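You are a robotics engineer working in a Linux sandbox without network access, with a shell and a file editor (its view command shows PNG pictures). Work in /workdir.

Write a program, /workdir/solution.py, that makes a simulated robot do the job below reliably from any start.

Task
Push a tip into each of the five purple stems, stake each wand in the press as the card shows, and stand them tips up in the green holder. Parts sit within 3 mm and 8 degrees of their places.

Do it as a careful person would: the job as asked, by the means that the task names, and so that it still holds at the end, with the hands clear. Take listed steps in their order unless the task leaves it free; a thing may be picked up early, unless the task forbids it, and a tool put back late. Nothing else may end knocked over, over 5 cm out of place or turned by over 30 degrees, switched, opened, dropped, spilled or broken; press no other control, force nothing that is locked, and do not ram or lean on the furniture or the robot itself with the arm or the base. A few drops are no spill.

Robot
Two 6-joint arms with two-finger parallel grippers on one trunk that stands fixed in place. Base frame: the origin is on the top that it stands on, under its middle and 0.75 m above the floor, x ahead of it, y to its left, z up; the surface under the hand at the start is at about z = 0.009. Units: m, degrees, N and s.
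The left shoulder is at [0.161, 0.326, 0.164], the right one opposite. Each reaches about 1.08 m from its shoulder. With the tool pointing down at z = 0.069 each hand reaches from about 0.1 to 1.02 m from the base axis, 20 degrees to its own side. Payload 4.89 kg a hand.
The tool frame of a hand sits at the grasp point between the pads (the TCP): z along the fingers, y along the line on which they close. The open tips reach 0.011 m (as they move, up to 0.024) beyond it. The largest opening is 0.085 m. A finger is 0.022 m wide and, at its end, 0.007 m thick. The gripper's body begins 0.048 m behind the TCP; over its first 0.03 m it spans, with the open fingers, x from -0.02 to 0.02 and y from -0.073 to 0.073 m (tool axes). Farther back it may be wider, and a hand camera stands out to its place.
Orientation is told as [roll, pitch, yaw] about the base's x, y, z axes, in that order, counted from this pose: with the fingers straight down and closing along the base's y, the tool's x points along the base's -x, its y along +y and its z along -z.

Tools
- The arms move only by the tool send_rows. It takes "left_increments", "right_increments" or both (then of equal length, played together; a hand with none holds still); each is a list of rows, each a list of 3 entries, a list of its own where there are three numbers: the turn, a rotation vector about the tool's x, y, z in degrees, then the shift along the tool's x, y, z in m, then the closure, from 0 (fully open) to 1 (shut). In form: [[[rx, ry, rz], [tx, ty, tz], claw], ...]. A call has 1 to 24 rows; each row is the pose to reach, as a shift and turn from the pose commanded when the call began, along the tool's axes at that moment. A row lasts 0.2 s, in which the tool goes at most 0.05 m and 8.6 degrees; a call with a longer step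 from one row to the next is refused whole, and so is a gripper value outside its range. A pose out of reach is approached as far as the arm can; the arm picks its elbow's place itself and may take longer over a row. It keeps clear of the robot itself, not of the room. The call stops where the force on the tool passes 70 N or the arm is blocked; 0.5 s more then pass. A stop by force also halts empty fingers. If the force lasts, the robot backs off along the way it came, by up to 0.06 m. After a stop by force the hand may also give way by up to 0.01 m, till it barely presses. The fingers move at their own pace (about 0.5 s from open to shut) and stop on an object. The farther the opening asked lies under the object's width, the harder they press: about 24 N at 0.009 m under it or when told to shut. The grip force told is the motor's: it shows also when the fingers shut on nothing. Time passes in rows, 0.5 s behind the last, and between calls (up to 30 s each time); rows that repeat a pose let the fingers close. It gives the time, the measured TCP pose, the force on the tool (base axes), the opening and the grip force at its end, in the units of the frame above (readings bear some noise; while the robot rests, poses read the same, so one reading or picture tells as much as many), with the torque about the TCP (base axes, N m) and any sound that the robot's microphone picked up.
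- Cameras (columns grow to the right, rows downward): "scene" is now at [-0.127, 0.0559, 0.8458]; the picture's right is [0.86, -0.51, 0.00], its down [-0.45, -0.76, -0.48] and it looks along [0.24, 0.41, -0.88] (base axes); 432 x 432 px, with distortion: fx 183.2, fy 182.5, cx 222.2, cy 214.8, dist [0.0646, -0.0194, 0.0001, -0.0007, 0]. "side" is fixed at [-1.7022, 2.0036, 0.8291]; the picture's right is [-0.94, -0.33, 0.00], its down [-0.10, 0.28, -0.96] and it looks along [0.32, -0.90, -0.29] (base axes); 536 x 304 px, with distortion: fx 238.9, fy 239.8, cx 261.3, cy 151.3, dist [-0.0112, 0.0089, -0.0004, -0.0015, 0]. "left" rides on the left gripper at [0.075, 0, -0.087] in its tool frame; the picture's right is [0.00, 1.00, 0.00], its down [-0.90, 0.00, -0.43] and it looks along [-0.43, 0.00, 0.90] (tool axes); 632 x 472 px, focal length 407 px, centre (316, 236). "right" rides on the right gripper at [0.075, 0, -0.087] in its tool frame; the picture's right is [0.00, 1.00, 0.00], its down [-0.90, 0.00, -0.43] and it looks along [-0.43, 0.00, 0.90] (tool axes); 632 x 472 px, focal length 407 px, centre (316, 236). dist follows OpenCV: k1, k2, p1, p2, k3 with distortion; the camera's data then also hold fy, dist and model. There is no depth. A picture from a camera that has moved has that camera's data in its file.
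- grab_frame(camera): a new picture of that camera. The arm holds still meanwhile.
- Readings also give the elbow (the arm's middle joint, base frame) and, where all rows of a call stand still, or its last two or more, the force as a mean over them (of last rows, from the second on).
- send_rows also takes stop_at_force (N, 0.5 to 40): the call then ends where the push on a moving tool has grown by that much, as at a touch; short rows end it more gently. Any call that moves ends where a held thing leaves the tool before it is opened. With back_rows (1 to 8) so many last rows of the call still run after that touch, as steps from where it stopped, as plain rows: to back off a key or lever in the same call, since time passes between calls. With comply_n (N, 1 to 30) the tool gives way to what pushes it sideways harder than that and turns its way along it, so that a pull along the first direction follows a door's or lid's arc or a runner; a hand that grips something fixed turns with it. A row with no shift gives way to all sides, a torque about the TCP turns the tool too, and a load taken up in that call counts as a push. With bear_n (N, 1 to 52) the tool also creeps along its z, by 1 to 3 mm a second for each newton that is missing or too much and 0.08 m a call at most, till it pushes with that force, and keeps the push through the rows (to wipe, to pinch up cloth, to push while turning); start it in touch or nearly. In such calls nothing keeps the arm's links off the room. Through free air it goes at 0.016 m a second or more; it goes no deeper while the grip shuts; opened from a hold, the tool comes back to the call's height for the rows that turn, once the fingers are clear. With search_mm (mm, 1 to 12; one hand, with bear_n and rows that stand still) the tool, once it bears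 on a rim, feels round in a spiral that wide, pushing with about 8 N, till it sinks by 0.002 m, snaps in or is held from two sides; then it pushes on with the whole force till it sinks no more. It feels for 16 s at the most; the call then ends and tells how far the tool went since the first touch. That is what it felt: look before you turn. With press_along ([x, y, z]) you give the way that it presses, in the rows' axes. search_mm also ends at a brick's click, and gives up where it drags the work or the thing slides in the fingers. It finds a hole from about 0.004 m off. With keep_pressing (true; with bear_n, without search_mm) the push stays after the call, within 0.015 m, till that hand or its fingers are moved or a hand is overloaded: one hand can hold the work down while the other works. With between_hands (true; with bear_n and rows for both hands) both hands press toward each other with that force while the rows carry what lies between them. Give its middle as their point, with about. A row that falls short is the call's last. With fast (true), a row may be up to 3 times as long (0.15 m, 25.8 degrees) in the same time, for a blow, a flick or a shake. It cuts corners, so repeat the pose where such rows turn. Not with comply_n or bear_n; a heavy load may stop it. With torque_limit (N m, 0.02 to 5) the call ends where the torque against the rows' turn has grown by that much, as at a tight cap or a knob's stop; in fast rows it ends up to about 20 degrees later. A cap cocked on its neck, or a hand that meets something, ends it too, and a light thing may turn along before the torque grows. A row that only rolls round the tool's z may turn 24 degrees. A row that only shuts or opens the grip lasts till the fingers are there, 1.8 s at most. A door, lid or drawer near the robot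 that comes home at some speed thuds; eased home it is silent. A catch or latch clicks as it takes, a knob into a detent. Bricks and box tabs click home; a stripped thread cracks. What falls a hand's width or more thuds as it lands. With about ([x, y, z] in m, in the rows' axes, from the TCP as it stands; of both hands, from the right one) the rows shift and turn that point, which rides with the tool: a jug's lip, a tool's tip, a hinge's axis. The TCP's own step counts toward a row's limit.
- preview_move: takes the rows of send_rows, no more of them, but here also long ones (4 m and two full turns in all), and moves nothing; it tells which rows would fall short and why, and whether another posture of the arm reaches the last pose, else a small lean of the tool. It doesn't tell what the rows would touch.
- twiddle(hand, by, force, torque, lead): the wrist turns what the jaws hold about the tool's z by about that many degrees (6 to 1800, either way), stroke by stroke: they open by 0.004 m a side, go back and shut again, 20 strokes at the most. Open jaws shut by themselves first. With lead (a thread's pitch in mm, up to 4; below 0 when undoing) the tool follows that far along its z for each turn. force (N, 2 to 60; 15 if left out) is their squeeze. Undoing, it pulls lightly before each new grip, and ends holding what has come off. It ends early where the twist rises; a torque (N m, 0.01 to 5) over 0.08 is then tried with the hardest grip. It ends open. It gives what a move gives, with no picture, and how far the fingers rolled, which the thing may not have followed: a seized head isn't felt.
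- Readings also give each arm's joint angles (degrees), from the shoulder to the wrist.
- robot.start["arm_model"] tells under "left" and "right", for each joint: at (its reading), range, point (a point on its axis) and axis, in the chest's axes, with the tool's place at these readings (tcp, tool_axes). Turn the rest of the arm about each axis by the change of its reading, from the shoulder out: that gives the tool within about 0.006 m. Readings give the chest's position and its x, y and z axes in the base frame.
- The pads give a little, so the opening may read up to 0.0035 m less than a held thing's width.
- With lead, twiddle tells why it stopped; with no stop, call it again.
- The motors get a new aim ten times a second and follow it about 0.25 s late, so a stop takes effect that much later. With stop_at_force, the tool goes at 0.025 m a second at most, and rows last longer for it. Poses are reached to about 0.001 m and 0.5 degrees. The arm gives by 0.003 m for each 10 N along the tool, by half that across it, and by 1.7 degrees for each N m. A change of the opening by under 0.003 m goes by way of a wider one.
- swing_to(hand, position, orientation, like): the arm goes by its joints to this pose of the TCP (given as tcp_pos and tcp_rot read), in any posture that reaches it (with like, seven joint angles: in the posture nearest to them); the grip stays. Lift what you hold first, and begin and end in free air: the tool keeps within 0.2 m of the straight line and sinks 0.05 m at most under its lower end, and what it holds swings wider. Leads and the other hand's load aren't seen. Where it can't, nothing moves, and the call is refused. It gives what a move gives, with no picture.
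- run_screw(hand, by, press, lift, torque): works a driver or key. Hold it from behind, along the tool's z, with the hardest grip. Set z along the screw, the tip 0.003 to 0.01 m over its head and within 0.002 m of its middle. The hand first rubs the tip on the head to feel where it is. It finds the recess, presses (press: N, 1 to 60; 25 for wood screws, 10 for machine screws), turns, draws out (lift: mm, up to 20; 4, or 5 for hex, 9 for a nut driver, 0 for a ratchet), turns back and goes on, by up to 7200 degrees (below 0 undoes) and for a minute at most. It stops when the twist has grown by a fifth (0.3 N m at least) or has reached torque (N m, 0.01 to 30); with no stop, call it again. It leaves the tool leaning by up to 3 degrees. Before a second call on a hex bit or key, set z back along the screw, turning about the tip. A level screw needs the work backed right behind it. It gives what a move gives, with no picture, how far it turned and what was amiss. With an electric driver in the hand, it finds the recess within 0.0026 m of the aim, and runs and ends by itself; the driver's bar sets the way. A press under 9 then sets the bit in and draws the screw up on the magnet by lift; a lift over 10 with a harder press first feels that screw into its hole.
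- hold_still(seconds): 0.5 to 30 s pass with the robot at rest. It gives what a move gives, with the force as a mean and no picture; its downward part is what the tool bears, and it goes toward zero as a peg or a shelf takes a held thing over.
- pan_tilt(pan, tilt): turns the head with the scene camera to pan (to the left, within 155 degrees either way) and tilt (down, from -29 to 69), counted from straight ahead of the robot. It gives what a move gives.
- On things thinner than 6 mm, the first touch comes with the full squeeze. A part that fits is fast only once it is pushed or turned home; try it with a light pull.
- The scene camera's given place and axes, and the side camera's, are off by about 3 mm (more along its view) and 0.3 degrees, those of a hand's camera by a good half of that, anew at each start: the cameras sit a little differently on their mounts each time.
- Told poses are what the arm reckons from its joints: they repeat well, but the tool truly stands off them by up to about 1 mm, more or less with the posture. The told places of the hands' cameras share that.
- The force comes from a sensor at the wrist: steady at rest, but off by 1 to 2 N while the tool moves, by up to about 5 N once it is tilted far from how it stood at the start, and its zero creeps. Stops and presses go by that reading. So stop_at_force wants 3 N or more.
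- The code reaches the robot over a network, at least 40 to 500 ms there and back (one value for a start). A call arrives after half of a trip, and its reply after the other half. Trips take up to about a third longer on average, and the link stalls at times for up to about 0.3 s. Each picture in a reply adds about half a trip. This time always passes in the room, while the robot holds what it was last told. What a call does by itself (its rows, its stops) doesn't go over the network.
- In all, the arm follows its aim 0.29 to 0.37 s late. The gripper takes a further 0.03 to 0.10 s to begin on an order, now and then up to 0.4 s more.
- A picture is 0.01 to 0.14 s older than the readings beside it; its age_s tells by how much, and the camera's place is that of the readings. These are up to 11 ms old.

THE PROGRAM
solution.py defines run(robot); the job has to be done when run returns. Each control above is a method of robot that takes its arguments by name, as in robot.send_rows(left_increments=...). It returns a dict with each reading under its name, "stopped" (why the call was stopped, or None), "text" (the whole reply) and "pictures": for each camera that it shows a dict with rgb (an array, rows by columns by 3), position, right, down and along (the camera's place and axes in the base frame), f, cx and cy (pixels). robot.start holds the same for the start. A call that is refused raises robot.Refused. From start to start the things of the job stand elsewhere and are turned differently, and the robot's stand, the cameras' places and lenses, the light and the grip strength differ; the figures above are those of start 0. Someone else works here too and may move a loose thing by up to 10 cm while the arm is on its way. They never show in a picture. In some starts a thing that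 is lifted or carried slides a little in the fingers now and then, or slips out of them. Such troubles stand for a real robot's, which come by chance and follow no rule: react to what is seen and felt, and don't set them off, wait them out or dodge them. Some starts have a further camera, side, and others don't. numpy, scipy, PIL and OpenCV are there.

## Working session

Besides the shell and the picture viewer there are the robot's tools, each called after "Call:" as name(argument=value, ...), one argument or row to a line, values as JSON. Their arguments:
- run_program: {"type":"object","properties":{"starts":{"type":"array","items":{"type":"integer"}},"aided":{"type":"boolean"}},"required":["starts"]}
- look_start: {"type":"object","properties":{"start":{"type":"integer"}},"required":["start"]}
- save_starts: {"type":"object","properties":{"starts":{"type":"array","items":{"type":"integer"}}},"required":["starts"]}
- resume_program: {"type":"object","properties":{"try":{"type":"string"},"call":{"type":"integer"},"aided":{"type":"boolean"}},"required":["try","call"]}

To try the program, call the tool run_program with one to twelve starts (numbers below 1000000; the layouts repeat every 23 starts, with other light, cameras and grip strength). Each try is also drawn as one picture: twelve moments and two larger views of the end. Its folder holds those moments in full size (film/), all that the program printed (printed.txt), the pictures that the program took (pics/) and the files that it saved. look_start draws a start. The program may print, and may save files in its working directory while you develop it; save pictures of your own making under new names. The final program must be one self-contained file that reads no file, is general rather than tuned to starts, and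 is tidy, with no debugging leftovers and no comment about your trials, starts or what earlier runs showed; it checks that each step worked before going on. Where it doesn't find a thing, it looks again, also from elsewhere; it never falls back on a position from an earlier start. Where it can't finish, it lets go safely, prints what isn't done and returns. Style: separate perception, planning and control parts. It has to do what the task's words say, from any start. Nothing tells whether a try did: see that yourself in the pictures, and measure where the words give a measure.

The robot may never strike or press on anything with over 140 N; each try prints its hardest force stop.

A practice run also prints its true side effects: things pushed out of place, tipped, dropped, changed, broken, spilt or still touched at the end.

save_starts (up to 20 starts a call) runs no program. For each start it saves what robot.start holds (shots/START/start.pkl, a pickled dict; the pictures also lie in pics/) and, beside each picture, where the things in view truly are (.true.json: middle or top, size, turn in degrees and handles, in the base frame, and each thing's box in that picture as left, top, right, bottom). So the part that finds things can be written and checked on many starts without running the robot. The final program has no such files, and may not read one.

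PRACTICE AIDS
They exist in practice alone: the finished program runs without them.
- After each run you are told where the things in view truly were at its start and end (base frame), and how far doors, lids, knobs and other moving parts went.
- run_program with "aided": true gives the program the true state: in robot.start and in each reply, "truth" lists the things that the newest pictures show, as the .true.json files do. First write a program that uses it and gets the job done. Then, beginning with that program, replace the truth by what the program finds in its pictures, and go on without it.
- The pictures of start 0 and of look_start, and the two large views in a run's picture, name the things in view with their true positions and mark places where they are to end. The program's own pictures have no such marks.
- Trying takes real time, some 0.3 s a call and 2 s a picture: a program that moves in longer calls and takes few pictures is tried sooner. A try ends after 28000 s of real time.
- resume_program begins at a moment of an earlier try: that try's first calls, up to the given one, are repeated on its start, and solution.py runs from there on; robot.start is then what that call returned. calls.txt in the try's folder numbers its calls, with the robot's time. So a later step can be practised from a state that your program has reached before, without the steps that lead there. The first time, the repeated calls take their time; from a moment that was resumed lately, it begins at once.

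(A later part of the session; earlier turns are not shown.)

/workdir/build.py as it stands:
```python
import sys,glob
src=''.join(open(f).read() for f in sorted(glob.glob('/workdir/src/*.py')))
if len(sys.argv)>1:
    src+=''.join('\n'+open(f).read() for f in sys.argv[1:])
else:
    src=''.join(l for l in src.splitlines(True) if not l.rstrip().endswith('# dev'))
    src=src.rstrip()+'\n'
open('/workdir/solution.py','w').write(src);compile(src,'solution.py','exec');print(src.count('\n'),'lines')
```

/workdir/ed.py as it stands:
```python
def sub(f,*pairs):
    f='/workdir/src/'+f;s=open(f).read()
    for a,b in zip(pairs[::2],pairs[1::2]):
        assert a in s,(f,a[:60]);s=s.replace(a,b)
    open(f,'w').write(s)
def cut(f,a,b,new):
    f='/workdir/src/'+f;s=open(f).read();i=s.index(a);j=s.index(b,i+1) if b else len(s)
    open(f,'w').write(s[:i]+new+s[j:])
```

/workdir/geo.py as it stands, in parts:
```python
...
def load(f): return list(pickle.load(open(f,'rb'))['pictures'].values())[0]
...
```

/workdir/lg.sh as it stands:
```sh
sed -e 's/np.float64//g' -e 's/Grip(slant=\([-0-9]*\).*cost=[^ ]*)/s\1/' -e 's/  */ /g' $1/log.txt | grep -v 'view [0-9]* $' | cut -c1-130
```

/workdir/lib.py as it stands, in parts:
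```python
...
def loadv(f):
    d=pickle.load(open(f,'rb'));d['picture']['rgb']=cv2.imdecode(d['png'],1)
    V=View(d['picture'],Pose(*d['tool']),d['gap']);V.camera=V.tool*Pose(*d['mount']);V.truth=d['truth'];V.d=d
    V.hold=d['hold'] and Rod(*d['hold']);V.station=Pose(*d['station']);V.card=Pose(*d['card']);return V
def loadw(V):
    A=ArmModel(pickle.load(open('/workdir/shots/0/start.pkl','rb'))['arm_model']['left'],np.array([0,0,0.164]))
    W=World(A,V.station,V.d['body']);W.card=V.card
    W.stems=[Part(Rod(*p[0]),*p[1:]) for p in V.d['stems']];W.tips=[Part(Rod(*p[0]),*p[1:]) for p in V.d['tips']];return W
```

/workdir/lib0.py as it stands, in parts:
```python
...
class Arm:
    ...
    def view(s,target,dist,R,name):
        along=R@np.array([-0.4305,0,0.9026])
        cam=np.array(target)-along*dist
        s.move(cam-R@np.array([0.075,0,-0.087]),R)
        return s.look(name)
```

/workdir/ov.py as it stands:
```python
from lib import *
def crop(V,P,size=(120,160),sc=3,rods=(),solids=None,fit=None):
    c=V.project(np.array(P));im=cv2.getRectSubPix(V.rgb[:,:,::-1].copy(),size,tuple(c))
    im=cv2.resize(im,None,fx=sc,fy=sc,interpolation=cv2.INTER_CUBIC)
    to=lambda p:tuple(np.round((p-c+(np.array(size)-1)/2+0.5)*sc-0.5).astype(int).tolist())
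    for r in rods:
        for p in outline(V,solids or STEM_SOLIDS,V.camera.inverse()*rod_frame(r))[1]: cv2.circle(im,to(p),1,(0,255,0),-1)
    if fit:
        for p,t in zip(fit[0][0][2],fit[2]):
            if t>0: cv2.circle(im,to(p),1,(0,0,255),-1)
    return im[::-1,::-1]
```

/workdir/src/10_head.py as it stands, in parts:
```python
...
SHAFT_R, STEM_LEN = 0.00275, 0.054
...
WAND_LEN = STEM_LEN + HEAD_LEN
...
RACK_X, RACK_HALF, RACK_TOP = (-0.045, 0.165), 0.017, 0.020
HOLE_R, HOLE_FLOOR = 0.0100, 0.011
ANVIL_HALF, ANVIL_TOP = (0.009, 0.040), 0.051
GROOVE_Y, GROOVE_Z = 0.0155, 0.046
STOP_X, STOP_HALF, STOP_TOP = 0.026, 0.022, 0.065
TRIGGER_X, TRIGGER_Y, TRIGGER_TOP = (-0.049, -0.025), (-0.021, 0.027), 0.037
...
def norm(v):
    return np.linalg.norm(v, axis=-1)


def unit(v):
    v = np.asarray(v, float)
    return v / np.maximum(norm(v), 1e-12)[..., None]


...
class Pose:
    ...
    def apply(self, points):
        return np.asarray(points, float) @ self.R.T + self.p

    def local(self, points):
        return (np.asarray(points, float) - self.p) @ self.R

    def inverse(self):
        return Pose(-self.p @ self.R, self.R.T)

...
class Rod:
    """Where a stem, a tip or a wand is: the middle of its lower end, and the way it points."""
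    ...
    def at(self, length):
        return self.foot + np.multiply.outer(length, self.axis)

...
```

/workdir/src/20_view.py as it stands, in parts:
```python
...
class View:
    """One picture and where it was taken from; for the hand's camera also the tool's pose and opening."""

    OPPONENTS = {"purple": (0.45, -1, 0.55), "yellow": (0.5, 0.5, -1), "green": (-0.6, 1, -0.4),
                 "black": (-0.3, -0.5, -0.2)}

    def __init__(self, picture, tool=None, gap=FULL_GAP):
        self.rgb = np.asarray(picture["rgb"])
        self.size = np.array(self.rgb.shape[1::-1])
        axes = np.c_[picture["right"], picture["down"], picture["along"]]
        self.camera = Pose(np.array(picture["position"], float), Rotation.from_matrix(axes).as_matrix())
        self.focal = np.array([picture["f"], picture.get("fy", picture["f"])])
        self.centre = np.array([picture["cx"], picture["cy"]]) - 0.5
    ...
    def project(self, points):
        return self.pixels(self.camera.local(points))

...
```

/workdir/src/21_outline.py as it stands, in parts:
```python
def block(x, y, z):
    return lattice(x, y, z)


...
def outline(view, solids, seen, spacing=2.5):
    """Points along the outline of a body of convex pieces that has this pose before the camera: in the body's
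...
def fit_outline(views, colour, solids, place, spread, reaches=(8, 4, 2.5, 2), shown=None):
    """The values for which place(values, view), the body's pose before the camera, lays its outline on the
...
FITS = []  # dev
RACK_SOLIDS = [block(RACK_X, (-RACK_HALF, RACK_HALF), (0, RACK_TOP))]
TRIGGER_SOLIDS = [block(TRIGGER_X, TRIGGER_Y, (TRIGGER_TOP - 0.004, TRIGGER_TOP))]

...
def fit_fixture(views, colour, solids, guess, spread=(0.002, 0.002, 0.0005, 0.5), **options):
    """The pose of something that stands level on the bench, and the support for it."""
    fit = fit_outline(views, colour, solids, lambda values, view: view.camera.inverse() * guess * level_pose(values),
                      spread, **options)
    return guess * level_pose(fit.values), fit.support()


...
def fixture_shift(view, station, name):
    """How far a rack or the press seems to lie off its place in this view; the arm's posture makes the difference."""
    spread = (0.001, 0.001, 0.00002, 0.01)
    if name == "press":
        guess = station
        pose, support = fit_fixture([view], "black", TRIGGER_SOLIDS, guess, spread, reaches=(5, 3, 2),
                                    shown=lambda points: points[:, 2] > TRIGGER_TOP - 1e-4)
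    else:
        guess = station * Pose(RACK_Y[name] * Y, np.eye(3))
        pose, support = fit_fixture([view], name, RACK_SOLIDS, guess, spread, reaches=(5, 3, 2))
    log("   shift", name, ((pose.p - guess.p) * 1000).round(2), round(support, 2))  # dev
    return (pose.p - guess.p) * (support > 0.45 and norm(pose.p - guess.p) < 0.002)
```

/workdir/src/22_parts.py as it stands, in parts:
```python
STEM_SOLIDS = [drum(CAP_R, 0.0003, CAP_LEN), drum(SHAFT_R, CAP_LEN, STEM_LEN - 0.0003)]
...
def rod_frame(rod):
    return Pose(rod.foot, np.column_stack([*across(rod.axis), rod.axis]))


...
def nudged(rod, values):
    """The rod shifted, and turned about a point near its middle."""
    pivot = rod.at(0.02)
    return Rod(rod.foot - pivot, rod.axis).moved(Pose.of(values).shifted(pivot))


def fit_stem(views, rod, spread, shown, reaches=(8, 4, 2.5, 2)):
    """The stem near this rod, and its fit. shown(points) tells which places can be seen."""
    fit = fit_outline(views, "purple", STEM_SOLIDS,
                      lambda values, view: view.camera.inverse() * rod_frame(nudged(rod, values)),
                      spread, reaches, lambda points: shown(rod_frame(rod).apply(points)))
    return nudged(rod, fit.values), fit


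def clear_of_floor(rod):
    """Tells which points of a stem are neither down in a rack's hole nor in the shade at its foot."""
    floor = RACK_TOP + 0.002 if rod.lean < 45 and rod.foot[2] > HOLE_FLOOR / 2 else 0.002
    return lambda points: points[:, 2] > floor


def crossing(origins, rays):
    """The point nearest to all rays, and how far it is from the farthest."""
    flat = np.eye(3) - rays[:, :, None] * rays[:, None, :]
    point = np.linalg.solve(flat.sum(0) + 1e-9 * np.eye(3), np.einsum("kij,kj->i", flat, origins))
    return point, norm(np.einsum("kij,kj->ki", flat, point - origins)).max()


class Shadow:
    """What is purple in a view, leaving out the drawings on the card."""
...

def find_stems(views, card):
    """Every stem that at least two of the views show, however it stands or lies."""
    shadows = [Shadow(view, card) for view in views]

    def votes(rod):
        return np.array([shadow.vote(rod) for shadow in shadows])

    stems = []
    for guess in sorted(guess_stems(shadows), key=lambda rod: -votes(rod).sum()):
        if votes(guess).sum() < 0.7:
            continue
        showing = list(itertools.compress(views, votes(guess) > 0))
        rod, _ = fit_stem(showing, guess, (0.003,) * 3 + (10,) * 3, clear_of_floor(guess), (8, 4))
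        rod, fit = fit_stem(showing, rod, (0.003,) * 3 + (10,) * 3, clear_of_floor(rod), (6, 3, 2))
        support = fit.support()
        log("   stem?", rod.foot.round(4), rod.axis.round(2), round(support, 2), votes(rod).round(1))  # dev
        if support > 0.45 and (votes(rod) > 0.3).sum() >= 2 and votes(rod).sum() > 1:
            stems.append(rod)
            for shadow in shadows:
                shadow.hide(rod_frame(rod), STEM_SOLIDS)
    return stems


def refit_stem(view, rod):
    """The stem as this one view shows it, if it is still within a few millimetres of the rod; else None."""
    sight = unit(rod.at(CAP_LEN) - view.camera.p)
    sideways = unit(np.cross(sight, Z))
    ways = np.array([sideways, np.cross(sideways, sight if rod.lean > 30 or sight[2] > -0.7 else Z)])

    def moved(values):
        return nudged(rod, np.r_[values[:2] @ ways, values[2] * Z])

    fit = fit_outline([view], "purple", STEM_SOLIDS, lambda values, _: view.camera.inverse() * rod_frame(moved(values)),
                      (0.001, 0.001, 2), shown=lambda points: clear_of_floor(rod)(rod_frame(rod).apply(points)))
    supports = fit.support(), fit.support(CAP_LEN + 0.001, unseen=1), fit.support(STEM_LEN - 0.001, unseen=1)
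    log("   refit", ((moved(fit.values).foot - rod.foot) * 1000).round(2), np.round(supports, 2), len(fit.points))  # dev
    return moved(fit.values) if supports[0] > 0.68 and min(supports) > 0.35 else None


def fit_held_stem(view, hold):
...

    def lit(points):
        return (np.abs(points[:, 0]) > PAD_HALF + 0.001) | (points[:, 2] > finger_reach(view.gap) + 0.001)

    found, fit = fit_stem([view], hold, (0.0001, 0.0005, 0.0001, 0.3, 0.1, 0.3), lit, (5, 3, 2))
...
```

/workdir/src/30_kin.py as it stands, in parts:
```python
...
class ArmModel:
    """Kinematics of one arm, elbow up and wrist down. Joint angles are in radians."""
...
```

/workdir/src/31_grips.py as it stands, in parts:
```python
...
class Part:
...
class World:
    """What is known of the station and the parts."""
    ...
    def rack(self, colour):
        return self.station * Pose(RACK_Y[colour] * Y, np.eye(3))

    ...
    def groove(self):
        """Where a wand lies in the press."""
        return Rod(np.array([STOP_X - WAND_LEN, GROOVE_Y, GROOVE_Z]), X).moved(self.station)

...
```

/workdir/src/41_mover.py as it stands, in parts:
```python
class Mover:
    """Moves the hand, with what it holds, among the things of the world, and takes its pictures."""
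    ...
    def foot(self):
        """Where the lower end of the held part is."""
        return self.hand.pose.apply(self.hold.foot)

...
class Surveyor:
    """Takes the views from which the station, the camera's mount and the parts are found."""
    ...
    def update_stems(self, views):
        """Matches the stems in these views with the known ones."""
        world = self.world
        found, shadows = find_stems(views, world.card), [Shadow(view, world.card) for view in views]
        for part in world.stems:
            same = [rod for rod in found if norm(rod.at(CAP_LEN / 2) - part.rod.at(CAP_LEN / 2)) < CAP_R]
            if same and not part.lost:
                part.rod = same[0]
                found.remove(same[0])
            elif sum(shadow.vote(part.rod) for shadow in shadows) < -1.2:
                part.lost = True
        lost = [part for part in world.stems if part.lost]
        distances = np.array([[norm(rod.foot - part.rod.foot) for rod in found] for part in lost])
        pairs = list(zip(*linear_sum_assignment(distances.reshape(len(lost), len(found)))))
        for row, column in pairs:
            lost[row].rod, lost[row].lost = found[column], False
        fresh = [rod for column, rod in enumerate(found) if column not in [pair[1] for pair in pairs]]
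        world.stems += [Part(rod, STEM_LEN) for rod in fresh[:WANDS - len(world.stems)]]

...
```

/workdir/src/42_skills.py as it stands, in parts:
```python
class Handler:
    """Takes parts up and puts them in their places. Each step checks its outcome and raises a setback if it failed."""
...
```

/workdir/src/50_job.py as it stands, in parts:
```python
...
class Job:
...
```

View /workdir/v/a.png

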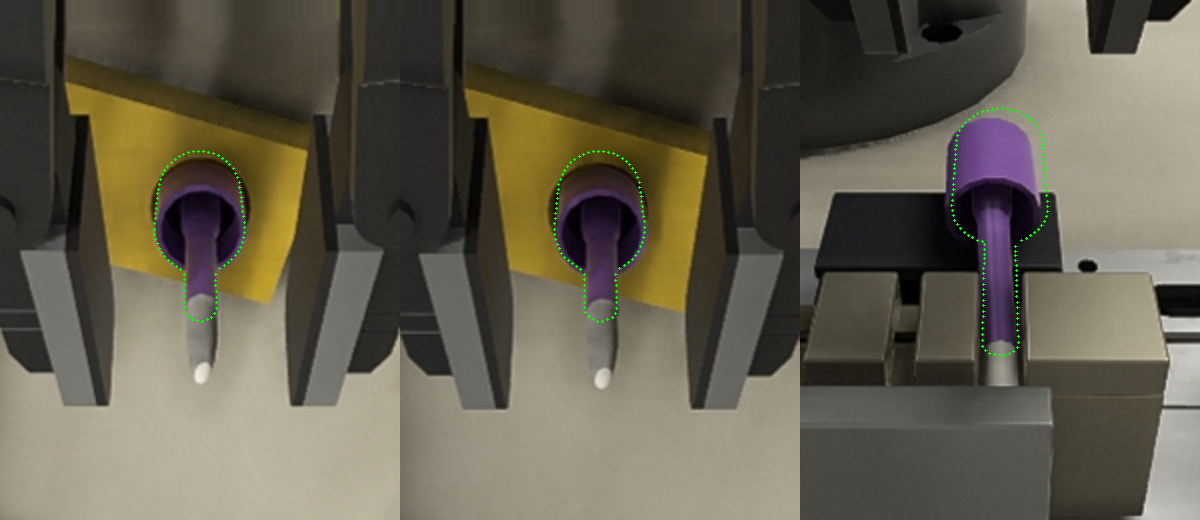

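```bash
cd /workdir && python3 - <<'E'
from ed import *
cut('22_parts.py','def fit_stem(','def crossing(','''def fit_stem(views, rod, spread, shown, reaches=(8, 4, 2.5, 2)):
    """The stem near this rod, and its fit."""
    fit = fit_outline(views, "purple", STEM_SOLIDS,
                      lambda values, view: view.camera.inverse() * rod_frame(nudged(rod, values)), spread, reaches, shown)
    return nudged(rod, fit.values), fit


def uncovered(rod, tipped):
    """Tells which points of a stem are not down in a rack's hole, in the shade at its foot or behind its tip."""
    floor = RACK_TOP + 0.002 if rod.lean < 45 and rod.foot[2] > HOLE_FLOOR / 2 else 0.002
    top = STEM_LEN - 0.001 if tipped else np.inf
    return lambda points: (rod_frame(rod).apply(points)[:, 2] > floor) & (points[:, 2] < top)


''')
sub('22_parts.py','def find_stems(views, card):','def find_stems(views, card, tipped):',
'clear_of_floor(guess)','uncovered(guess, tipped)','(10,) * 3, clear_of_floor(rod)','(10,) * 3, uncovered(rod, tipped)',
'def refit_stem(view, rod):','def refit_stem(view, rod, tipped):',
'shown=lambda points: clear_of_floor(rod)(rod_frame(rod).apply(points))','shown=uncovered(rod, tipped)',
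'''    def lit(points):
''','''    def lit(points):
        points = rod_frame(hold).apply(points)
''')
sub('41_mover.py','found, shadows = find_stems(views, world.card), [Shadow(view, world.card) for view in views]',
'''found = find_stems(views, world.card, any(part.length == WAND_LEN for part in world.stems))
        shadows = [Shadow(view, world.card) for view in views]''')
sub('42_skills.py','refit_stem(view, rod)','refit_stem(view, rod, part.length == WAND_LEN)')
E
cat > a.py <<'E'
import lib
from ov import *
lib.log=print
for n in (166,177,201,253):
    V=loadv('runs/017_start0/v%03d.pkl'%n);W=loadw(V)
    p=min(W.stems,key=lambda p:norm(p.rod.foot-V.tool.p))
    refit_stem(V,p.rod,True)
vs=[loadv('runs/017_start0/v%03d.pkl'%n) for n in (170,173)]
find_stems(vs,vs[0].card,True)
E
python3 a.py; sed -n 160,168p runs/017_start0/calls.txt | cut -c1-150
```

```text
   refit [ 0.28 -0.21  0.  ] [1. 1. 1.] 41
   refit [ 0.6  -1.05  0.  ] [0.98 0.92 1.  ] 40
   refit [ 1.2  -1.87 -1.45] [0.83 0.76 1.  ] 108
   refit [ 0.18 -0.27  0.  ] [1. 1. 1.] 35
   stem? [0.3938 0.7552 0.0108] [ 0. -0.  1.] 1.0 [0.7 0.8]
   stem? [0.3522 0.7554 0.0107] [ 0. -0.  1.] 1.0 [0.8 0.7]
   stem? [0.3091 0.7555 0.0108] [-0. -0.  1.] 0.96 [0.7 0.7]
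160 281.9 s send_rows
161 283.8 s send_rows
162 285.9 s send_rows
163 287.0 s send_rows
164 292.6 s send_rows
165 293.7 s send_rows
166 293.7 s grab_frame
167 296.1 s send_rows
168 297.3 s send_rows
```

```bash
cd /workdir && cat > mkres.py <<'E'
# usage: python3 mkres.py runs/X/vNNN.pkl [python code run after load]  -> builds dev solution that starts from that state
import sys,os
open('resume.py','w').write('''
def _prepare(self):
    d=pickle.load(open(%r,'rb'))
    A=ArmModel(pickle.load(open('/workdir/shots/0/start.pkl','rb'))['arm_model']['left'],np.array([0,0,0.164]))
    W=self.world=World(A,Pose(*d['station']),d['body']);W.card=Pose(*d['card'])
    W.stems=[Part(Rod(*p[0]),*p[1:]) for p in d['stems']];W.tips=[Part(Rod(*p[0]),*p[1:]) for p in d['tips']]
    self.mover=Mover(self.hand,W);self.mover.mount=Pose(*d['mount'])
    self.surveyor,self.handler=Surveyor(self.mover),Handler(self.mover)
    %s
Job.prepare=_prepare
'''%(os.path.abspath(sys.argv[1]),sys.argv[2] if len(sys.argv)>2 else ''))
os.system('python3 build.py dev.py resume.py')
E
cat > a.py <<'E'
import lib
from ov import *
lib.log=print
ims=[]
for n in (195,201,211):
    V=loadv('runs/017_start0/v%03d.pkl'%n);W=loadw(V)
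    ims.append(V.rgb[::-1,::-1,::-1][:,116:516])
cv2.imwrite('v/a.png',np.hstack(ims))
E
python3 a.py
```

```text
(no output)
```

View /workdir/v/a.png

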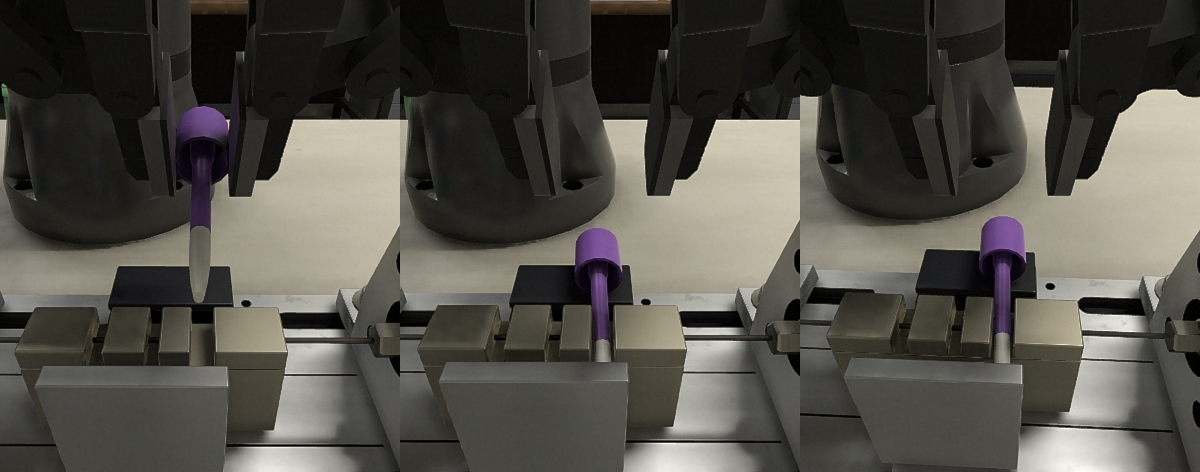

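```bash
cd /workdir && python3 - <<'E'
from ed import *
sub('22_parts.py','sight if rod.lean > 30 or sight[2] > -0.7 else Z','sight if sight[2] > -0.45 else Z',
'(0.001, 0.001, 2), shown=uncovered(rod, tipped))','(0.001, 0.001, 2), (9, 6, 4, 2.5, 2), uncovered(rod, tipped))')
E
cat > a.py <<'E'
import lib
from ov import *
lib.log=print
for n in (166,201):
    V=loadv('runs/017_start0/v%03d.pkl'%n);W=loadw(V)
    p=min(W.stems,key=lambda p:norm(p.rod.foot-V.tool.p))
    r=refit_stem(V,W.groove() if n==201 else p.rod,True);print(r,unit(r.foot-V.camera.p));fixture_shift(V,W.station,'press')
E
python3 a.py; python3 mkres.py runs/017_start0/v166.pkl "Job.PATIENCE=1"
```

```text
   refit [ 0.28 -0.21  0.  ] [1. 1. 1.] 41
Rod(foot=array([0.3944, 0.7545, 0.0109]), axis=array([0., 0., 1.])) [ 0.0935 -0.3223 -0.942 ]
   shift press [0. 0. 0.] 0.0
   refit [ 0.11 -2.46  0.  ] [0.85 0.76 1.  ] 107
Rod(foot=array([0.2002, 0.4832, 0.0459]), axis=array([0.9995, 0.0326, 0.    ])) [-0.8124 -0.0064 -0.5831]
   shift press [ 0.98  0.23 -0.  ] 0.8
1763 lines
```

Call:
resume_program(
  try="017_start0",
  call=162,
  aided=true,
)

```text
start 0: the program ran to its end; ended at 594 s after 159 calls; force stops 0; side effects: none; picture: runs/018_start0/film.png
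truly, at the start (base frame, m): purple stem middle [0.343, 0.783, 0.027], turned -85.0 degrees; staking card middle [0.591, 0.681, 0.12], turned -86.0 degrees; batch press air lever middle [0.486, 0.27, 0.044], turned to 0.0 degrees (shut 90.0, open 0.0); second light switch rocker middle [0.686, 0.736, 0.443], turned to 7.0 degrees (shut -7.0, open 7.0); light switch rocker middle [0.686, 0.764, 0.443], turned to 7.0 degrees (shut -7.0, open 7.0)
truly, at the end (base frame, m): purple stem middle [0.226, 0.185, 0.038], turned 92.0 degrees; purple stem middle [0.118, 0.69, 0.009], turned -88.0 degrees; purple stem middle [0.118, 0.653, 0.009], turned -90.0 degrees; purple stem middle [0.268, 0.186, 0.038], turned 3.0 degrees; doe foot tip middle [0.268, 0.186, 0.073], turned -53.0 degrees; doe foot tip middle [0.226, 0.185, 0.073], turned -5.0 degrees; batch press air lever middle [0.486, 0.27, 0.044], turned to 0.0 degrees (shut 90.0, open 0.0); batch press trigger middle [0.213, 0.473, 0.035], slid to -0.0 (shut 0.0, open 0.003)
truly, parts that move: batch press air lever turns from 90 (shut) to 0 (open) degrees: 0 at the start, 0 to 0 on the way, 0 at the end; second light switch rocker turns from -7 (shut) to 7 (open) degrees: 7 at the start, 7 to 7 on the way, 7 at the end; light switch rocker turns from -7 (shut) to 7 (open) degrees: 7 at the start, 7 to 7 on the way, 7 at the end; right staking pin slides from 0 (shut) to 6 (open) mm: -0 at the start, -0 to 4.9 on the way, -0 at the end; batch press trigger slides from 0 (shut) to 3 (open) mm: -0 at the start, -0 to 2.7 on the way, -0 at the end; left staking pin slides from 0 (shut) to 6 (open) mm: -0 at the start, -0 to 4.9 on the way, -0 at the end
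Setback: the wand doesn't go into the groove.
Setback: the wand doesn't go into the groove.
Setback: the wand doesn't go into the groove.
Not done: of five stems, 0 lack a tip, 3 aren't staked and 3 don't stand in the green holder.
```

```bash
cd /workdir && ./lg.sh runs/018_start0 | grep -v -E 'stem\?' | head -100
```

```text
 0.0 pick [0.394 0.755 0.011] [0. 0. 1.] s65 -> [0.197 0.486 0.047] 1.27
 293.7 refit [ 0.13 -0.57 0. ] [0.98 0.92 1. ] 41
 298.1 gap 0.0185 [0.1 0.45 0.04]
 306.5 view 11 TRUE held off [-0.5 -0.1 0.4] tilt 90/90
 306.5 held [-0.02 0.03 -0.01] 0.2 0.81 94
 306.5 shift press [ 1.05 0.37 -0. ] 0.9
 308.9 line [ 0.04 -0.98 0.38]
 310.8 line [-0.46 -0.08 0.18]
 313.2 lay False [0.26 0.13 0.42] [-0.5 0.6 1.7]
 315.0 stop True [-1.47 -0.27 -0.02] [-1.7 0.9 1.8]
 318.7 refit [ 0.42 -1.01 0. ] [0.83 0.8 1. ] 109
 318.7 shift press [ 0.82 0.43 -0. ] 0.84
 318.7 at stop [-0.4 -1.44 0. ] 0.3
 326.4 strike True [ 0.04 1.02 -2.71] [-1.1 1.1 3.5] heard: click
 326.4 view 22 batch=0.0026 right=0.0047 left =0.0047
 328.6 pick [0.201 0.485 0.046] [1. 0.01 0. ] s60 -> [0.226 0.185 0.012] 0.88
 332.1 refit [-0.14 0.76 0. ] [0.89 0.94 1. ] 103
 336.4 gap 0.0185 [ 0.59 0.53 -0.35]
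 346.9 view 33 TRUE held off [ 0.5 0. -1.6] tilt 0/0
 346.9 held [0.06 0.01 0.07] 0.0 0.73 81
 346.9 shift green [0. 0. 0.] 0.0
 348.9 line [-0.01 -0.92 1.54]
 350.7 line [ 0.49 -0.02 0.14]
 353.4 down False [-0.49 0.32 0.34] [-1. 1.4 3.1]
 356.4 refit [-1.13 0.21 0. ] [1. 1. 1.] 34
 356.4 pick [0.352 0.755 0.011] [0. 0. 1.] s65 -> [0.197 0.486 0.047] 1.22
 364.4 refit [ 0.61 -0.57 0. ] [1. 1. 1.] 40
 368.9 gap 0.0178 [0.53 0.82 1.04]
 377.6 view 49 TRUE held off [-0.3 -0.1 0.5] tilt 90/90
 377.6 held [-0.03 0.29 -0.02] 1.1 0.68 95
 377.6 shift press [ 0.96 0.33 -0. ] 0.91
 380.0 line [-0.04 -0.8 -0.11]
 381.9 line [ 0.06 -0.1 0.19]
 384.1 lay True [ 0.47 -0.3 2.96] [-0.4 0.3 1. ]
 384.1 PRINT Setback: the wand doesn't go into the groove.
 406.7 pick [0.31 0.755 0.011] [0. 0. 1.] s65 -> [0.197 0.486 0.047] 1.27
 415.8 refit [ 0.23 -0.42 0. ] [0.95 0.83 1. ] 41
 420.3 gap 0.0178 [0.53 0.92 0.64]
 429.0 view 74 TRUE held off [ 0.1 -0.1 0.2] tilt 90/90
 429.0 held [0.09 0.05 0.09] 0.8 0.6 96
 429.0 shift press [ 0.7 0.38 -0. ] 0.9
 431.5 line [-0.36 -0.26 0.03]
 433.6 lay True [0.56 0.21 3.47] [-0.8 0.7 1.7]
 433.6 PRINT Setback: the wand doesn't go into the groove.
 456.2 pick [0.268 0.755 0.011] [0. 0. 1.] s65 -> [0.197 0.486 0.047] 1.27
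 465.2 refit [ 0.2 -0.71 0. ] [0.98 0.92 1. ] 41
 469.6 gap 0.0178 [0.6 0.75 0.14]
 478.3 view 98 TRUE held off [-0.6 -0.2 0.2] tilt 90/90
 478.3 held [-0.03 0.16 -0.02] 0.7 0.71 95
 478.3 shift press [ 0.9 0.57 -0. ] 0.91
 480.8 line [-0.38 -0.3 0.74]
 482.6 lay True [0.68 0.6 4.46] [-0.2 0.4 2.1]
 482.6 PRINT Setback: the wand doesn't go into the groove.
 506.1 pick [0.226 0.756 0.011] [0. 0. 1.] s65 -> [0.197 0.486 0.047] 1.1
 512.9 refit [ 0.75 -0.35 0. ] [1. 1. 1.] 41
 517.4 gap 0.0185 [0.24 0.54 0.3 ]
 525.9 view 121 TRUE held off [-0.2 0. 0.5] tilt 91/90
 525.9 held [0.02 0.09 0.02] 1.1 0.53 93
 525.9 shift press [ 0.97 0.2 -0. ] 0.87
 528.2 line [-0.2 -0.33 0.84]
 530.9 lay True [0.2 0.23 1.46] [-0.3 0.6 1.6]
 532.0 stop True [-2.46 0.32 1.51] [-0.1 0.3 2.2]
 535.1 refit [-0.32 -0.19 0. ] [0.88 0.85 1. ] 109
 535.1 shift press [ 0.75 0.38 -0. ] 0.84
 535.1 at stop [-1.06 -0.57 0. ] 0.1
 543.3 strike True [ 0.18 0.52 -2.72] [-0.7 0.9 3.5] heard: click
 543.3 view 131 batch=0.0027 right=0.0049 left =0.0049
 545.4 pick [0.2 0.485 0.046] [ 1. -0. 0.] s60 -> [0.268 0.185 0.012] 0.84
 548.9 refit [-0.01 -0.41 0. ] [0.83 0.71 1. ] 104
 553.1 gap 0.0185 [-0.1 0.97 -0.25]
 563.4 view 142 TRUE held off [-0. 0.6 -0.9] tilt 2/0
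 563.4 held [-0.05 0.13 -0.04] 0.7 0.56 82
 563.4 shift green [-0.52 -0.31 -0. ] 0.76
 565.4 line [ 1.12 -0.29 1.31]
 567.3 line [-0.64 -0.04 0.71]
 568.8 down True [0.24 0.24 7.17] [0.1 1.5 3.2]
 570.7 line [ 0.2 -0.64 -0.19]
 572.3 down True [0.14 0.97 7.07] [-0.5 0.6 2.4]
 574.1 line [ 0.56 -0.24 -0.69]
 577.4 down True [-0.56 1.04 -0.03] [-0.5 0.7 3.7]
 580.5 refit [-0.78 0.43 0. ] [1. 1. 1.] 35
 594.1 PRINT Not done: of five stems, 0 lack a tip, 3 aren't staked and 3 don't stand in the green holder.
```

```bash
cd /workdir && cat > a.py <<'E'
from ov import *
def ortho(V,z,x0,x1,y0,y1,res=0.0001):
    xs=np.arange(x0,x1,res);ys=np.arange(y0,y1,res)
    P=np.stack([*np.meshgrid(xs,ys,indexing='ij'),np.full((len(xs),len(ys)),z)],-1)
    p=V.project(V.station.apply(P)).astype(np.float32)
    return cv2.remap(V.rgb[:,:,::-1].copy(),p[...,0],p[...,1],cv2.INTER_CUBIC),xs,ys
ims=[]
for n in (11,49,98):
    V=loadv('runs/018_start0/v%03d.pkl'%n)
    im,xs,ys=ortho(V,0.051,-0.014,0.014,-0.05,0.05)
    g=im.mean(2)[80:200].mean(0);d=ndimage.gaussian_filter1d(g,2,order=1)
    k=[i for i in range(5,len(d)-5) if abs(d[i])==abs(d[i-5:i+6]).max() and abs(d[i])>1.5]
    print(n,[(round(ys[i]*1000,1),round(d[i])) for i in k])
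    g=im.mean(2)[:,750:850].mean(1);d=ndimage.gaussian_filter1d(g,2,order=1)
    k=[i for i in range(5,len(d)-5) if abs(d[i])==abs(d[i-5:i+6]).max() and abs(d[i])>1.]
    print(n,[(round(xs[i]*1000,1),round(d[i])) for i in k])
    ims.append(im)
cv2.imwrite('v/a.png',np.vstack(ims[:2]))
E
python3 a.py | sed 's/np.float64//g'; grep -n "" runs/018_start0/calls.txt | sed -n 1,3p
```

```text
11 [((-39.3), -4), ((-16.9), -4), ((-13.9), 7), ((-1.9), -6), ((-0.8), -4), ((2.5), 10), ((11.3), -10), ((19.0), 16), ((39.5), -12)]
11 [((-9.3), -7), ((9.0), -20)]
49 [((-39.3), -4), ((-17.0), -3), ((-14.0), 7), ((-2.0), -6), ((-0.8), -3), ((2.4), 9), ((11.2), -9), ((18.9), 14), ((39.4), -11)]
49 [((-9.2), -11), ((9.0), -18)]
98 [((-39.2), -4), ((-16.8), -4), ((-13.8), 7), ((-1.8), -7), ((-0.6), -4), ((2.6), 10), ((11.4), -9), ((15.6), -2), ((19.2), 14), ((39.7), -12)]
98 [((-9.3), -10), ((9.0), -18)]
1:1 5.5 s send_rows
2:2 6.7 s send_rows
3:3 6.7 s grab_frame
```

View /workdir/v/a.png

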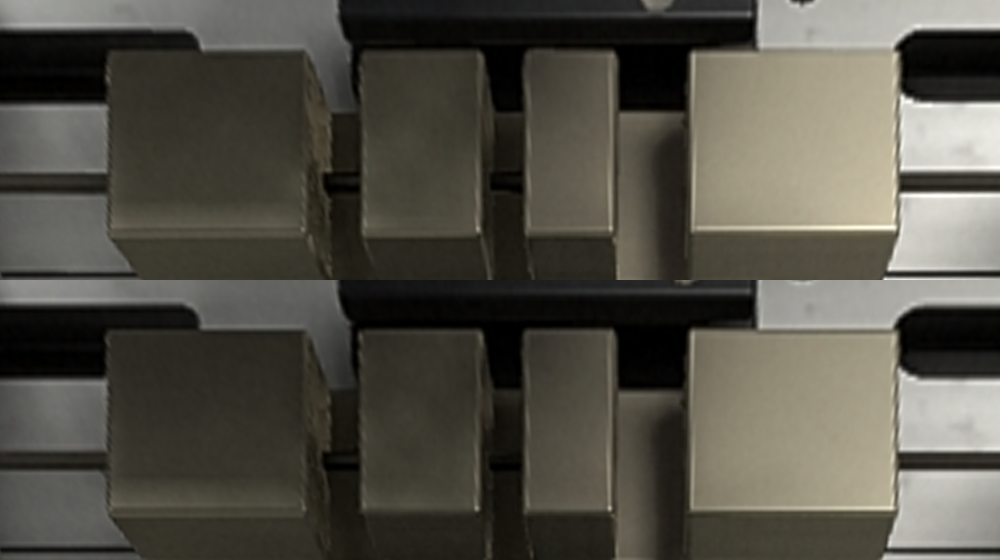

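```bash
cd /workdir && python3 - <<'E'
from ed import *
sub('10_head.py','GROOVE_Y, GROOVE_Z = 0.0155, 0.046','GROOVE_Y, GROOVE_Z, GROOVE_HALF = 0.015, 0.046, 0.0037')
sub('21_outline.py','TRIGGER_SOLIDS = [block(TRIGGER_X, TRIGGER_Y, (TRIGGER_TOP - 0.004, TRIGGER_TOP))]',
'''GROOVE_BANKS = [block((-ANVIL_HALF[0], ANVIL_HALF[0]), sides, [ANVIL_TOP])
                for sides in ((0.0025, GROOVE_Y - GROOVE_HALF), (GROOVE_Y + GROOVE_HALF, ANVIL_HALF[1]))]''',
'''fit_fixture([view], "black", TRIGGER_SOLIDS, guess, spread, reaches=(5, 3, 2),
                                    shown=lambda points: points[:, 2] > TRIGGER_TOP - 1e-4)''',
'''fit_fixture([view], "white", GROOVE_BANKS, guess, spread, reaches=(5, 3, 2),
                                    shown=lambda points: (points[:, 0] < -0.003) & (points[:, 1] < TRIGGER_Y[1] - 0.003))''')
sub('20_view.py','''"green": (-0.6, 1, -0.4),
                 "black": (-0.3, -0.5, -0.2)}''','''"green": (-0.6, 1, -0.4)}''')
E
cat > a.py <<'E'
import lib
from ov import *
lib.log=print
ims=[]
for f in sorted(glob.glob('runs/018_start0/v*.pkl')):
    V=loadv(f);W=loadw(V)
    if norm(V.tool.p-W.groove().foot)<0.08:
        print(f[-8:],[(t['name'][:6],np.round(t['centre'],4).tolist(),t.get('tilt')) for t in V.truth if norm(t['centre']-W.groove().at(0.04))<0.035 and t['name'][0]!='b'])
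        fixture_shift(V,W.station,'press')
        if V.hold is None:
            r=refit_stem(V,W.groove(),True)
            if r: ims.append(crop(V,r.at(0.03),(100,160),3,[r],fit=lib.FITS[-1]))
cv2.imwrite('v/a.png',np.hstack(ims[:4]))
E
python3 a.py
```

```text
v011.pkl []
   shift press [0.   0.19 0.  ] 0.97
v018.pkl [('purple', [0.226, 0.484, 0.046], 90), ('doe fo', [0.261, 0.484, 0.046], 90)]
   shift press [-0.18  0.22  0.  ] 1.0
   refit [ 0.42 -0.51  0.  ] [0.83 0.8  1.  ] 109
v022.pkl [('purple', [0.226, 0.485, 0.046], 88), ('doe fo', [0.261, 0.485, 0.047], 88)]
   shift press [ 0.11 -0.1   0.  ] 0.79
   refit [ 0.25 -0.98  0.  ] [0.57 0.44 1.  ] 95
v026.pkl [('purple', [0.226, 0.485, 0.046], 90), ('doe fo', [0.261, 0.485, 0.046], 90)]
   shift press [-0.01  0.16  0.  ] 1.0
   refit [0.25 0.26 0.  ] [0.89 0.94 1.  ] 103
v049.pkl []
   shift press [-0.1   0.11  0.  ] 0.97
v074.pkl []
   shift press [-0.25  0.22  0.  ] 0.94
v098.pkl []
   shift press [-0.12  0.33  0.  ] 1.0
v121.pkl []
   shift press [-0.16  0.02  0.  ] 1.0
v127.pkl [('purple', [0.226, 0.485, 0.046], 90), ('doe fo', [0.26, 0.485, 0.046], 90)]
   shift press [-0.35  0.22  0.  ] 1.0
   refit [-0.32  0.31  0.  ] [0.88 0.85 1.  ] 109
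v131.pkl [('purple', [0.225, 0.485, 0.045], 88), ('doe fo', [0.26, 0.485, 0.047], 88)]
   shift press [ 0.16 -0.15  0.  ] 0.79
   refit [-0.22 -1.43  0.  ] [0.48 0.24 1.  ] 96
v135.pkl [('purple', [0.226, 0.485, 0.046], 90), ('doe fo', [0.26, 0.485, 0.046], 90)]
   shift press [-0.17  0.24  0.  ] 1.0
   refit [-0.31 -0.1   0.  ] [0.83 0.71 1.  ] 104
```

View /workdir/v/a.png

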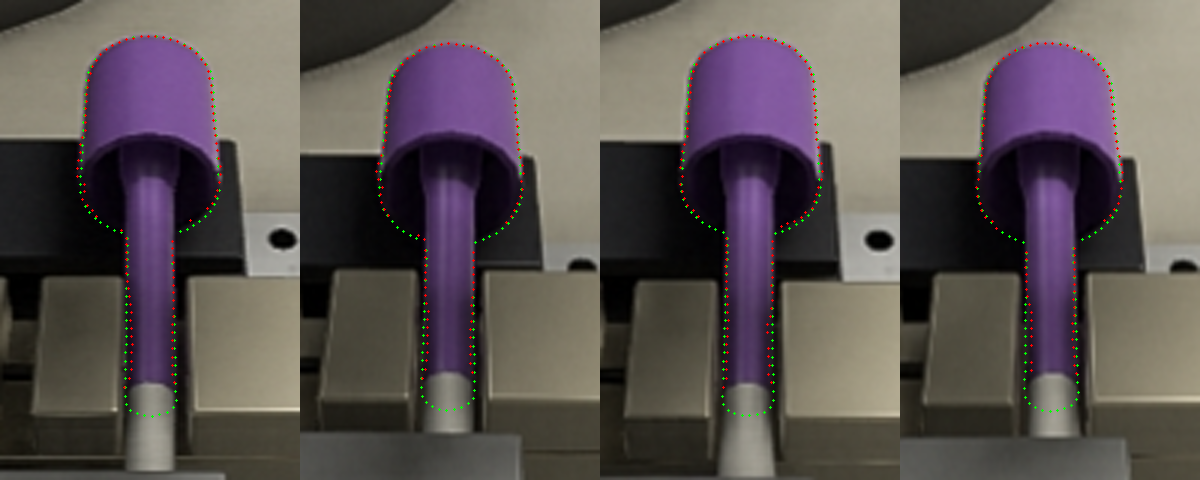

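```bash
cd /workdir && ls runs; grep -a -i -E "stop|doe" runs/011_start*/printed.txt | cut -c1-220 | tail -14; python3 - <<'E'
import json
import glob
seen=set()
for f in glob.glob('/workdir/shots/*/pics/*.true.json'):
    d=json.load(open(f))
    for t in (d if isinstance(d,list) else d.get('things',[])):
        if t['name'] not in seen and any(k in t['name'] for k in ('stop','tip','stem','anvil','trigger','pin')):
            seen.add(t['name']);print(f[9:18],{k:v for k,v in t.items() if k!='box'})
E
```

```text
002_start1
004_start2
005_start2
006_start2
007_start2
008_start2
009_start2
010_start2
011_start2
012_start0
012_start2
012_start4
013_start0
014_start0
015_start0
016_start0
017_start0
018_start0
    w1 doe fo [0.393, 0.354, 0.133] 90.0 0
    w2 doe fo [0.259, 0.086, 0.097] -90.0 90
shots/3/p {'name': 'purple stem', 'centre': [0.167, 0.729, 0.027], 'size': [0.018, 0.018, 0.054], 'yaw': 151.0, 'tilt': 0, 'foot_top_z': [0.0, 0.054]}
shots/3/p {'name': 'doe foot tip', 'centre': [0.226, 0.775, 0.028], 'size': [0.006, 0.005, 0.028], 'yaw': 90.0, 'tilt': 0, 'foot_top_z': [0.014, 0.042]}
shots/5/p {'name': 'batch press trigger', 'centre': [0.213, 0.073, 0.035], 'moves': 'slides', 'axis': [0.0, 0.0, -1.0], 'now': -0.0, 'shut_open': [0.0, 0.003]}
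```

```bash
cd /workdir && cut -c1-200 runs/011_start2/printed.txt | tail -42; cat > a.py <<'E'
from ov import *
def ortho(V,z,x0,x1,y0,y1,res=0.0002):
    xs=np.arange(x0,x1,res);ys=np.arange(y0,y1,res)
    P=np.stack([*np.meshgrid(xs,ys,indexing='ij'),np.full((len(xs),len(ys)),z)],-1)
    p=V.project(V.station.apply(P)).astype(np.float32)
    return cv2.remap(V.rgb[:,:,::-1].copy(),p[...,0],p[...,1],cv2.INTER_CUBIC),xs,ys
ims=[]
for n in (205,208,215,218):
    V=loadv('runs/017_start0/v%03d.pkl'%n);print(V.station.local(V.camera.p))
    ims.append(crop(V,V.station.apply((0,0.015,0.046)),(110,110),3))
cv2.imwrite('v/a.png',np.hstack(ims))
E
python3 a.py
```

```text
best 10 0.0018311485840025558
 t 79.8 p [403.1 371.   43.1] err [ 0.3  0.8 -0.1] [ 0.1 -0.1 -0.4] F [-0.2, -1.8, -2.1] gap 0.0301 0.2 
grip t 81.0 p [403.2 371.1  43.1] err [ 0.4  0.9 -0.1] [ 0.1 -0.1 -0.4] F [-0.2, -1.7, -2.0] gap 0.0176 27.3 
    w1 purple [0.393, 0.354, 0.098] -79.0 0
    w1 doe fo [0.393, 0.354, 0.133] 90.0 0
    w2 purple [0.224, 0.086, 0.098] 90.0 90
    w2 doe fo [0.259, 0.086, 0.097] -90.0 90
settled 3 t 99.4 p [227.7  85.9  76. ] err [-0.3  0.9 -0.3] [-0.2 -0.1 -0.3] F [0.0, -0.9, -0.2] gap 0.0176 27.8 
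low t 101.2 p [228.6  85.5  66.4] err [0.6 0.5 0.1] [-0.2 -0.1 -0.3] F [0.7, -1.1, -0.4] gap 0.0176 28.2 
fwd t 102.3 p [229.6  85.5  66.1] err [ 0.6  0.5 -0.2] [-0.2 -0.1 -0.3] F [0.4, -1.1, -0.1] gap 0.0176 27.7 
fwd t 103.3 p [230.3  85.6  66.2] err [ 0.3  0.6 -0.1] [-0.2 -0.1 -0.3] F [0.6, -1.2, -0.5] gap 0.0176 27.8 
fwd t 104.4 p [231.4  84.9  66. ] err [ 0.4 -0.1 -0.3] [-0.1 -0.1 -0.3] F [-0.7, -1.1, 0.1] gap 0.0176 27.8 
fwd t 105.5 p [231.6  85.1  65.7] err [-0.4  0.1 -0.6] [-0.1 -0.2 -0.3] F [-2.4, -0.8, 0.0] gap 0.0176 27.7 
    w3 purple [0.227, 0.085, 0.047] 90.0 90
grip t 106.9 p [232.4  85.3  66.6] err [0.4 0.3 0.3] [-0.1 -0.2 -0.3] F [0.3, -0.8, -0.9] gap 0.0284 0.1 
    w4 purple [0.226, 0.084, 0.046] 92.0 90
    f0 purple [0.226, 0.084, 0.046] 92.0 90
trig t 114.9 p [216.1  58.2  64. ] err [ 0.5  0.2 -0.5] [-0.1 -0.2 -0.3] F [0.4, -1.0, -0.2] gap 0.0 22.7 
    f1 purple [0.226, 0.084, 0.046] 92.0 90
[('batch pr', -0.0), ('right st', -0.0), ('left sta', -0.0)]
trig t 116.2 p [216.2  58.1  63.3] err [ 0.6  0.1 -0.2] [-0.1 -0.2 -0.3] F [0.2, -0.5, 0.5] gap 0.0 17.9 
    f2 purple [0.226, 0.084, 0.046] 92.0 90
[('batch pr', 0.0001), ('right st', -0.0), ('left sta', -0.0)]
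trig t 117.4 p [216.1  58.1  62.5] err [0.5 0.1 0. ] [-0.2 -0.2 -0.3] F [0.0, -0.9, 0.6] gap 0.0 17.9 
    f3 purple [0.226, 0.084, 0.046] 91.0 89
[('batch pr', 0.0009), ('right st', -0.0), ('left sta', -0.0)]
trig t 118.7 p [215.9  58.2  62. ] err [0.3 0.2 0.5] [-0.2 -0.2 -0.3] F [-0.4, -0.9, 1.1] gap 0.0 17.8 
    f4 purple [0.226, 0.085, 0.046] 88.0 88
[('batch pr', 0.0016), ('right st', 0.0049), ('left sta', 0.0049)]
trig t 120.0 p [216.1  58.3  60.4] err [ 0.5  0.3 -0.1] [-0.2 -0.2 -0.3] F [-0.7, -0.8, 2.1] gap 0.0 17.1 ['heard: click']
    f5 purple [0.226, 0.085, 0.046] 89.0 88
[('batch pr', 0.003), ('right st', 0.0049), ('left sta', 0.0049)]
trig t 121.3 p [216.1  58.3  60.3] err [0.5 0.3 0.8] [-0.2 -0.3 -0.3] F [-0.9, -0.8, 3.5] gap 0.0 17.7 
    f6 purple [0.226, 0.085, 0.046] 89.0 88
[('batch pr', 0.003), ('right st', 0.0049), ('left sta', 0.0049)]
    w5 purple [0.226, 0.086, 0.046] 88.0 90
[0.0464 0.1514 0.2056]
[ 0.077  -0.093   0.2063]
[0.0456 0.1483 0.2068]
[ 0.0768 -0.095   0.2064]
```

View /workdir/v/a.png

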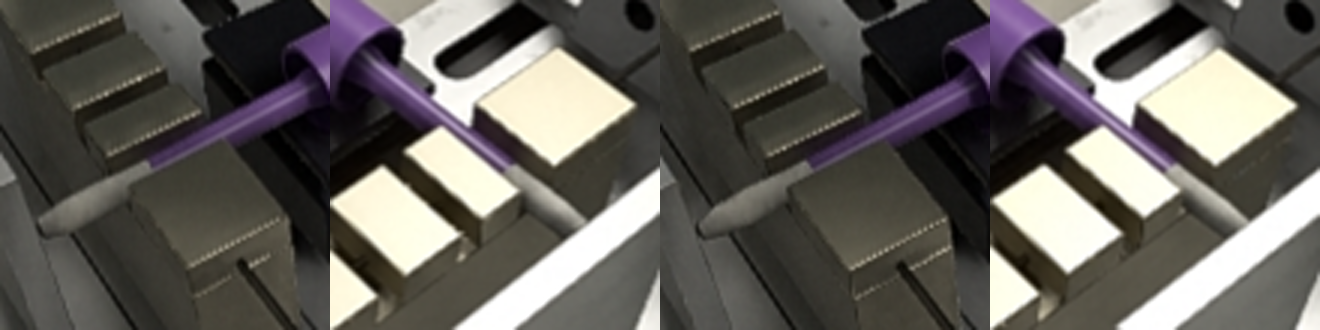

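```bash
cd /workdir && cat > a.py <<'E'
import lib
from ov import *
lib.log=print
ims=[]
V=loadv('runs/017_start0/v021.pkl');W=loadw(V);p=min(W.stems,key=lambda p:norm(p.rod.foot-V.tool.p));r=refit_stem(V,p.rod,False)
ims.append(crop(V,r.at(0.012),(80,94),5,[r])[:470])
for n in (33,142):
    V=loadv('runs/018_start0/v%03d.pkl'%n);im=V.rgb[:,:,::-1].copy()
    for p in outline(V,RACK_SOLIDS,V.camera.inverse()*loadw(V).rack('green'))[1]: cv2.circle(im,tuple(np.round(p).astype(int).tolist()),0,(0,0,255),-1)
    ims.append(im[::-1,::-1][:470,116:516])
cv2.imwrite('v/a.png',np.hstack(ims))
E
python3 a.py
```

```text
   refit [ 0.28 -0.44  0.  ] [1. 1. 1.] 124
```

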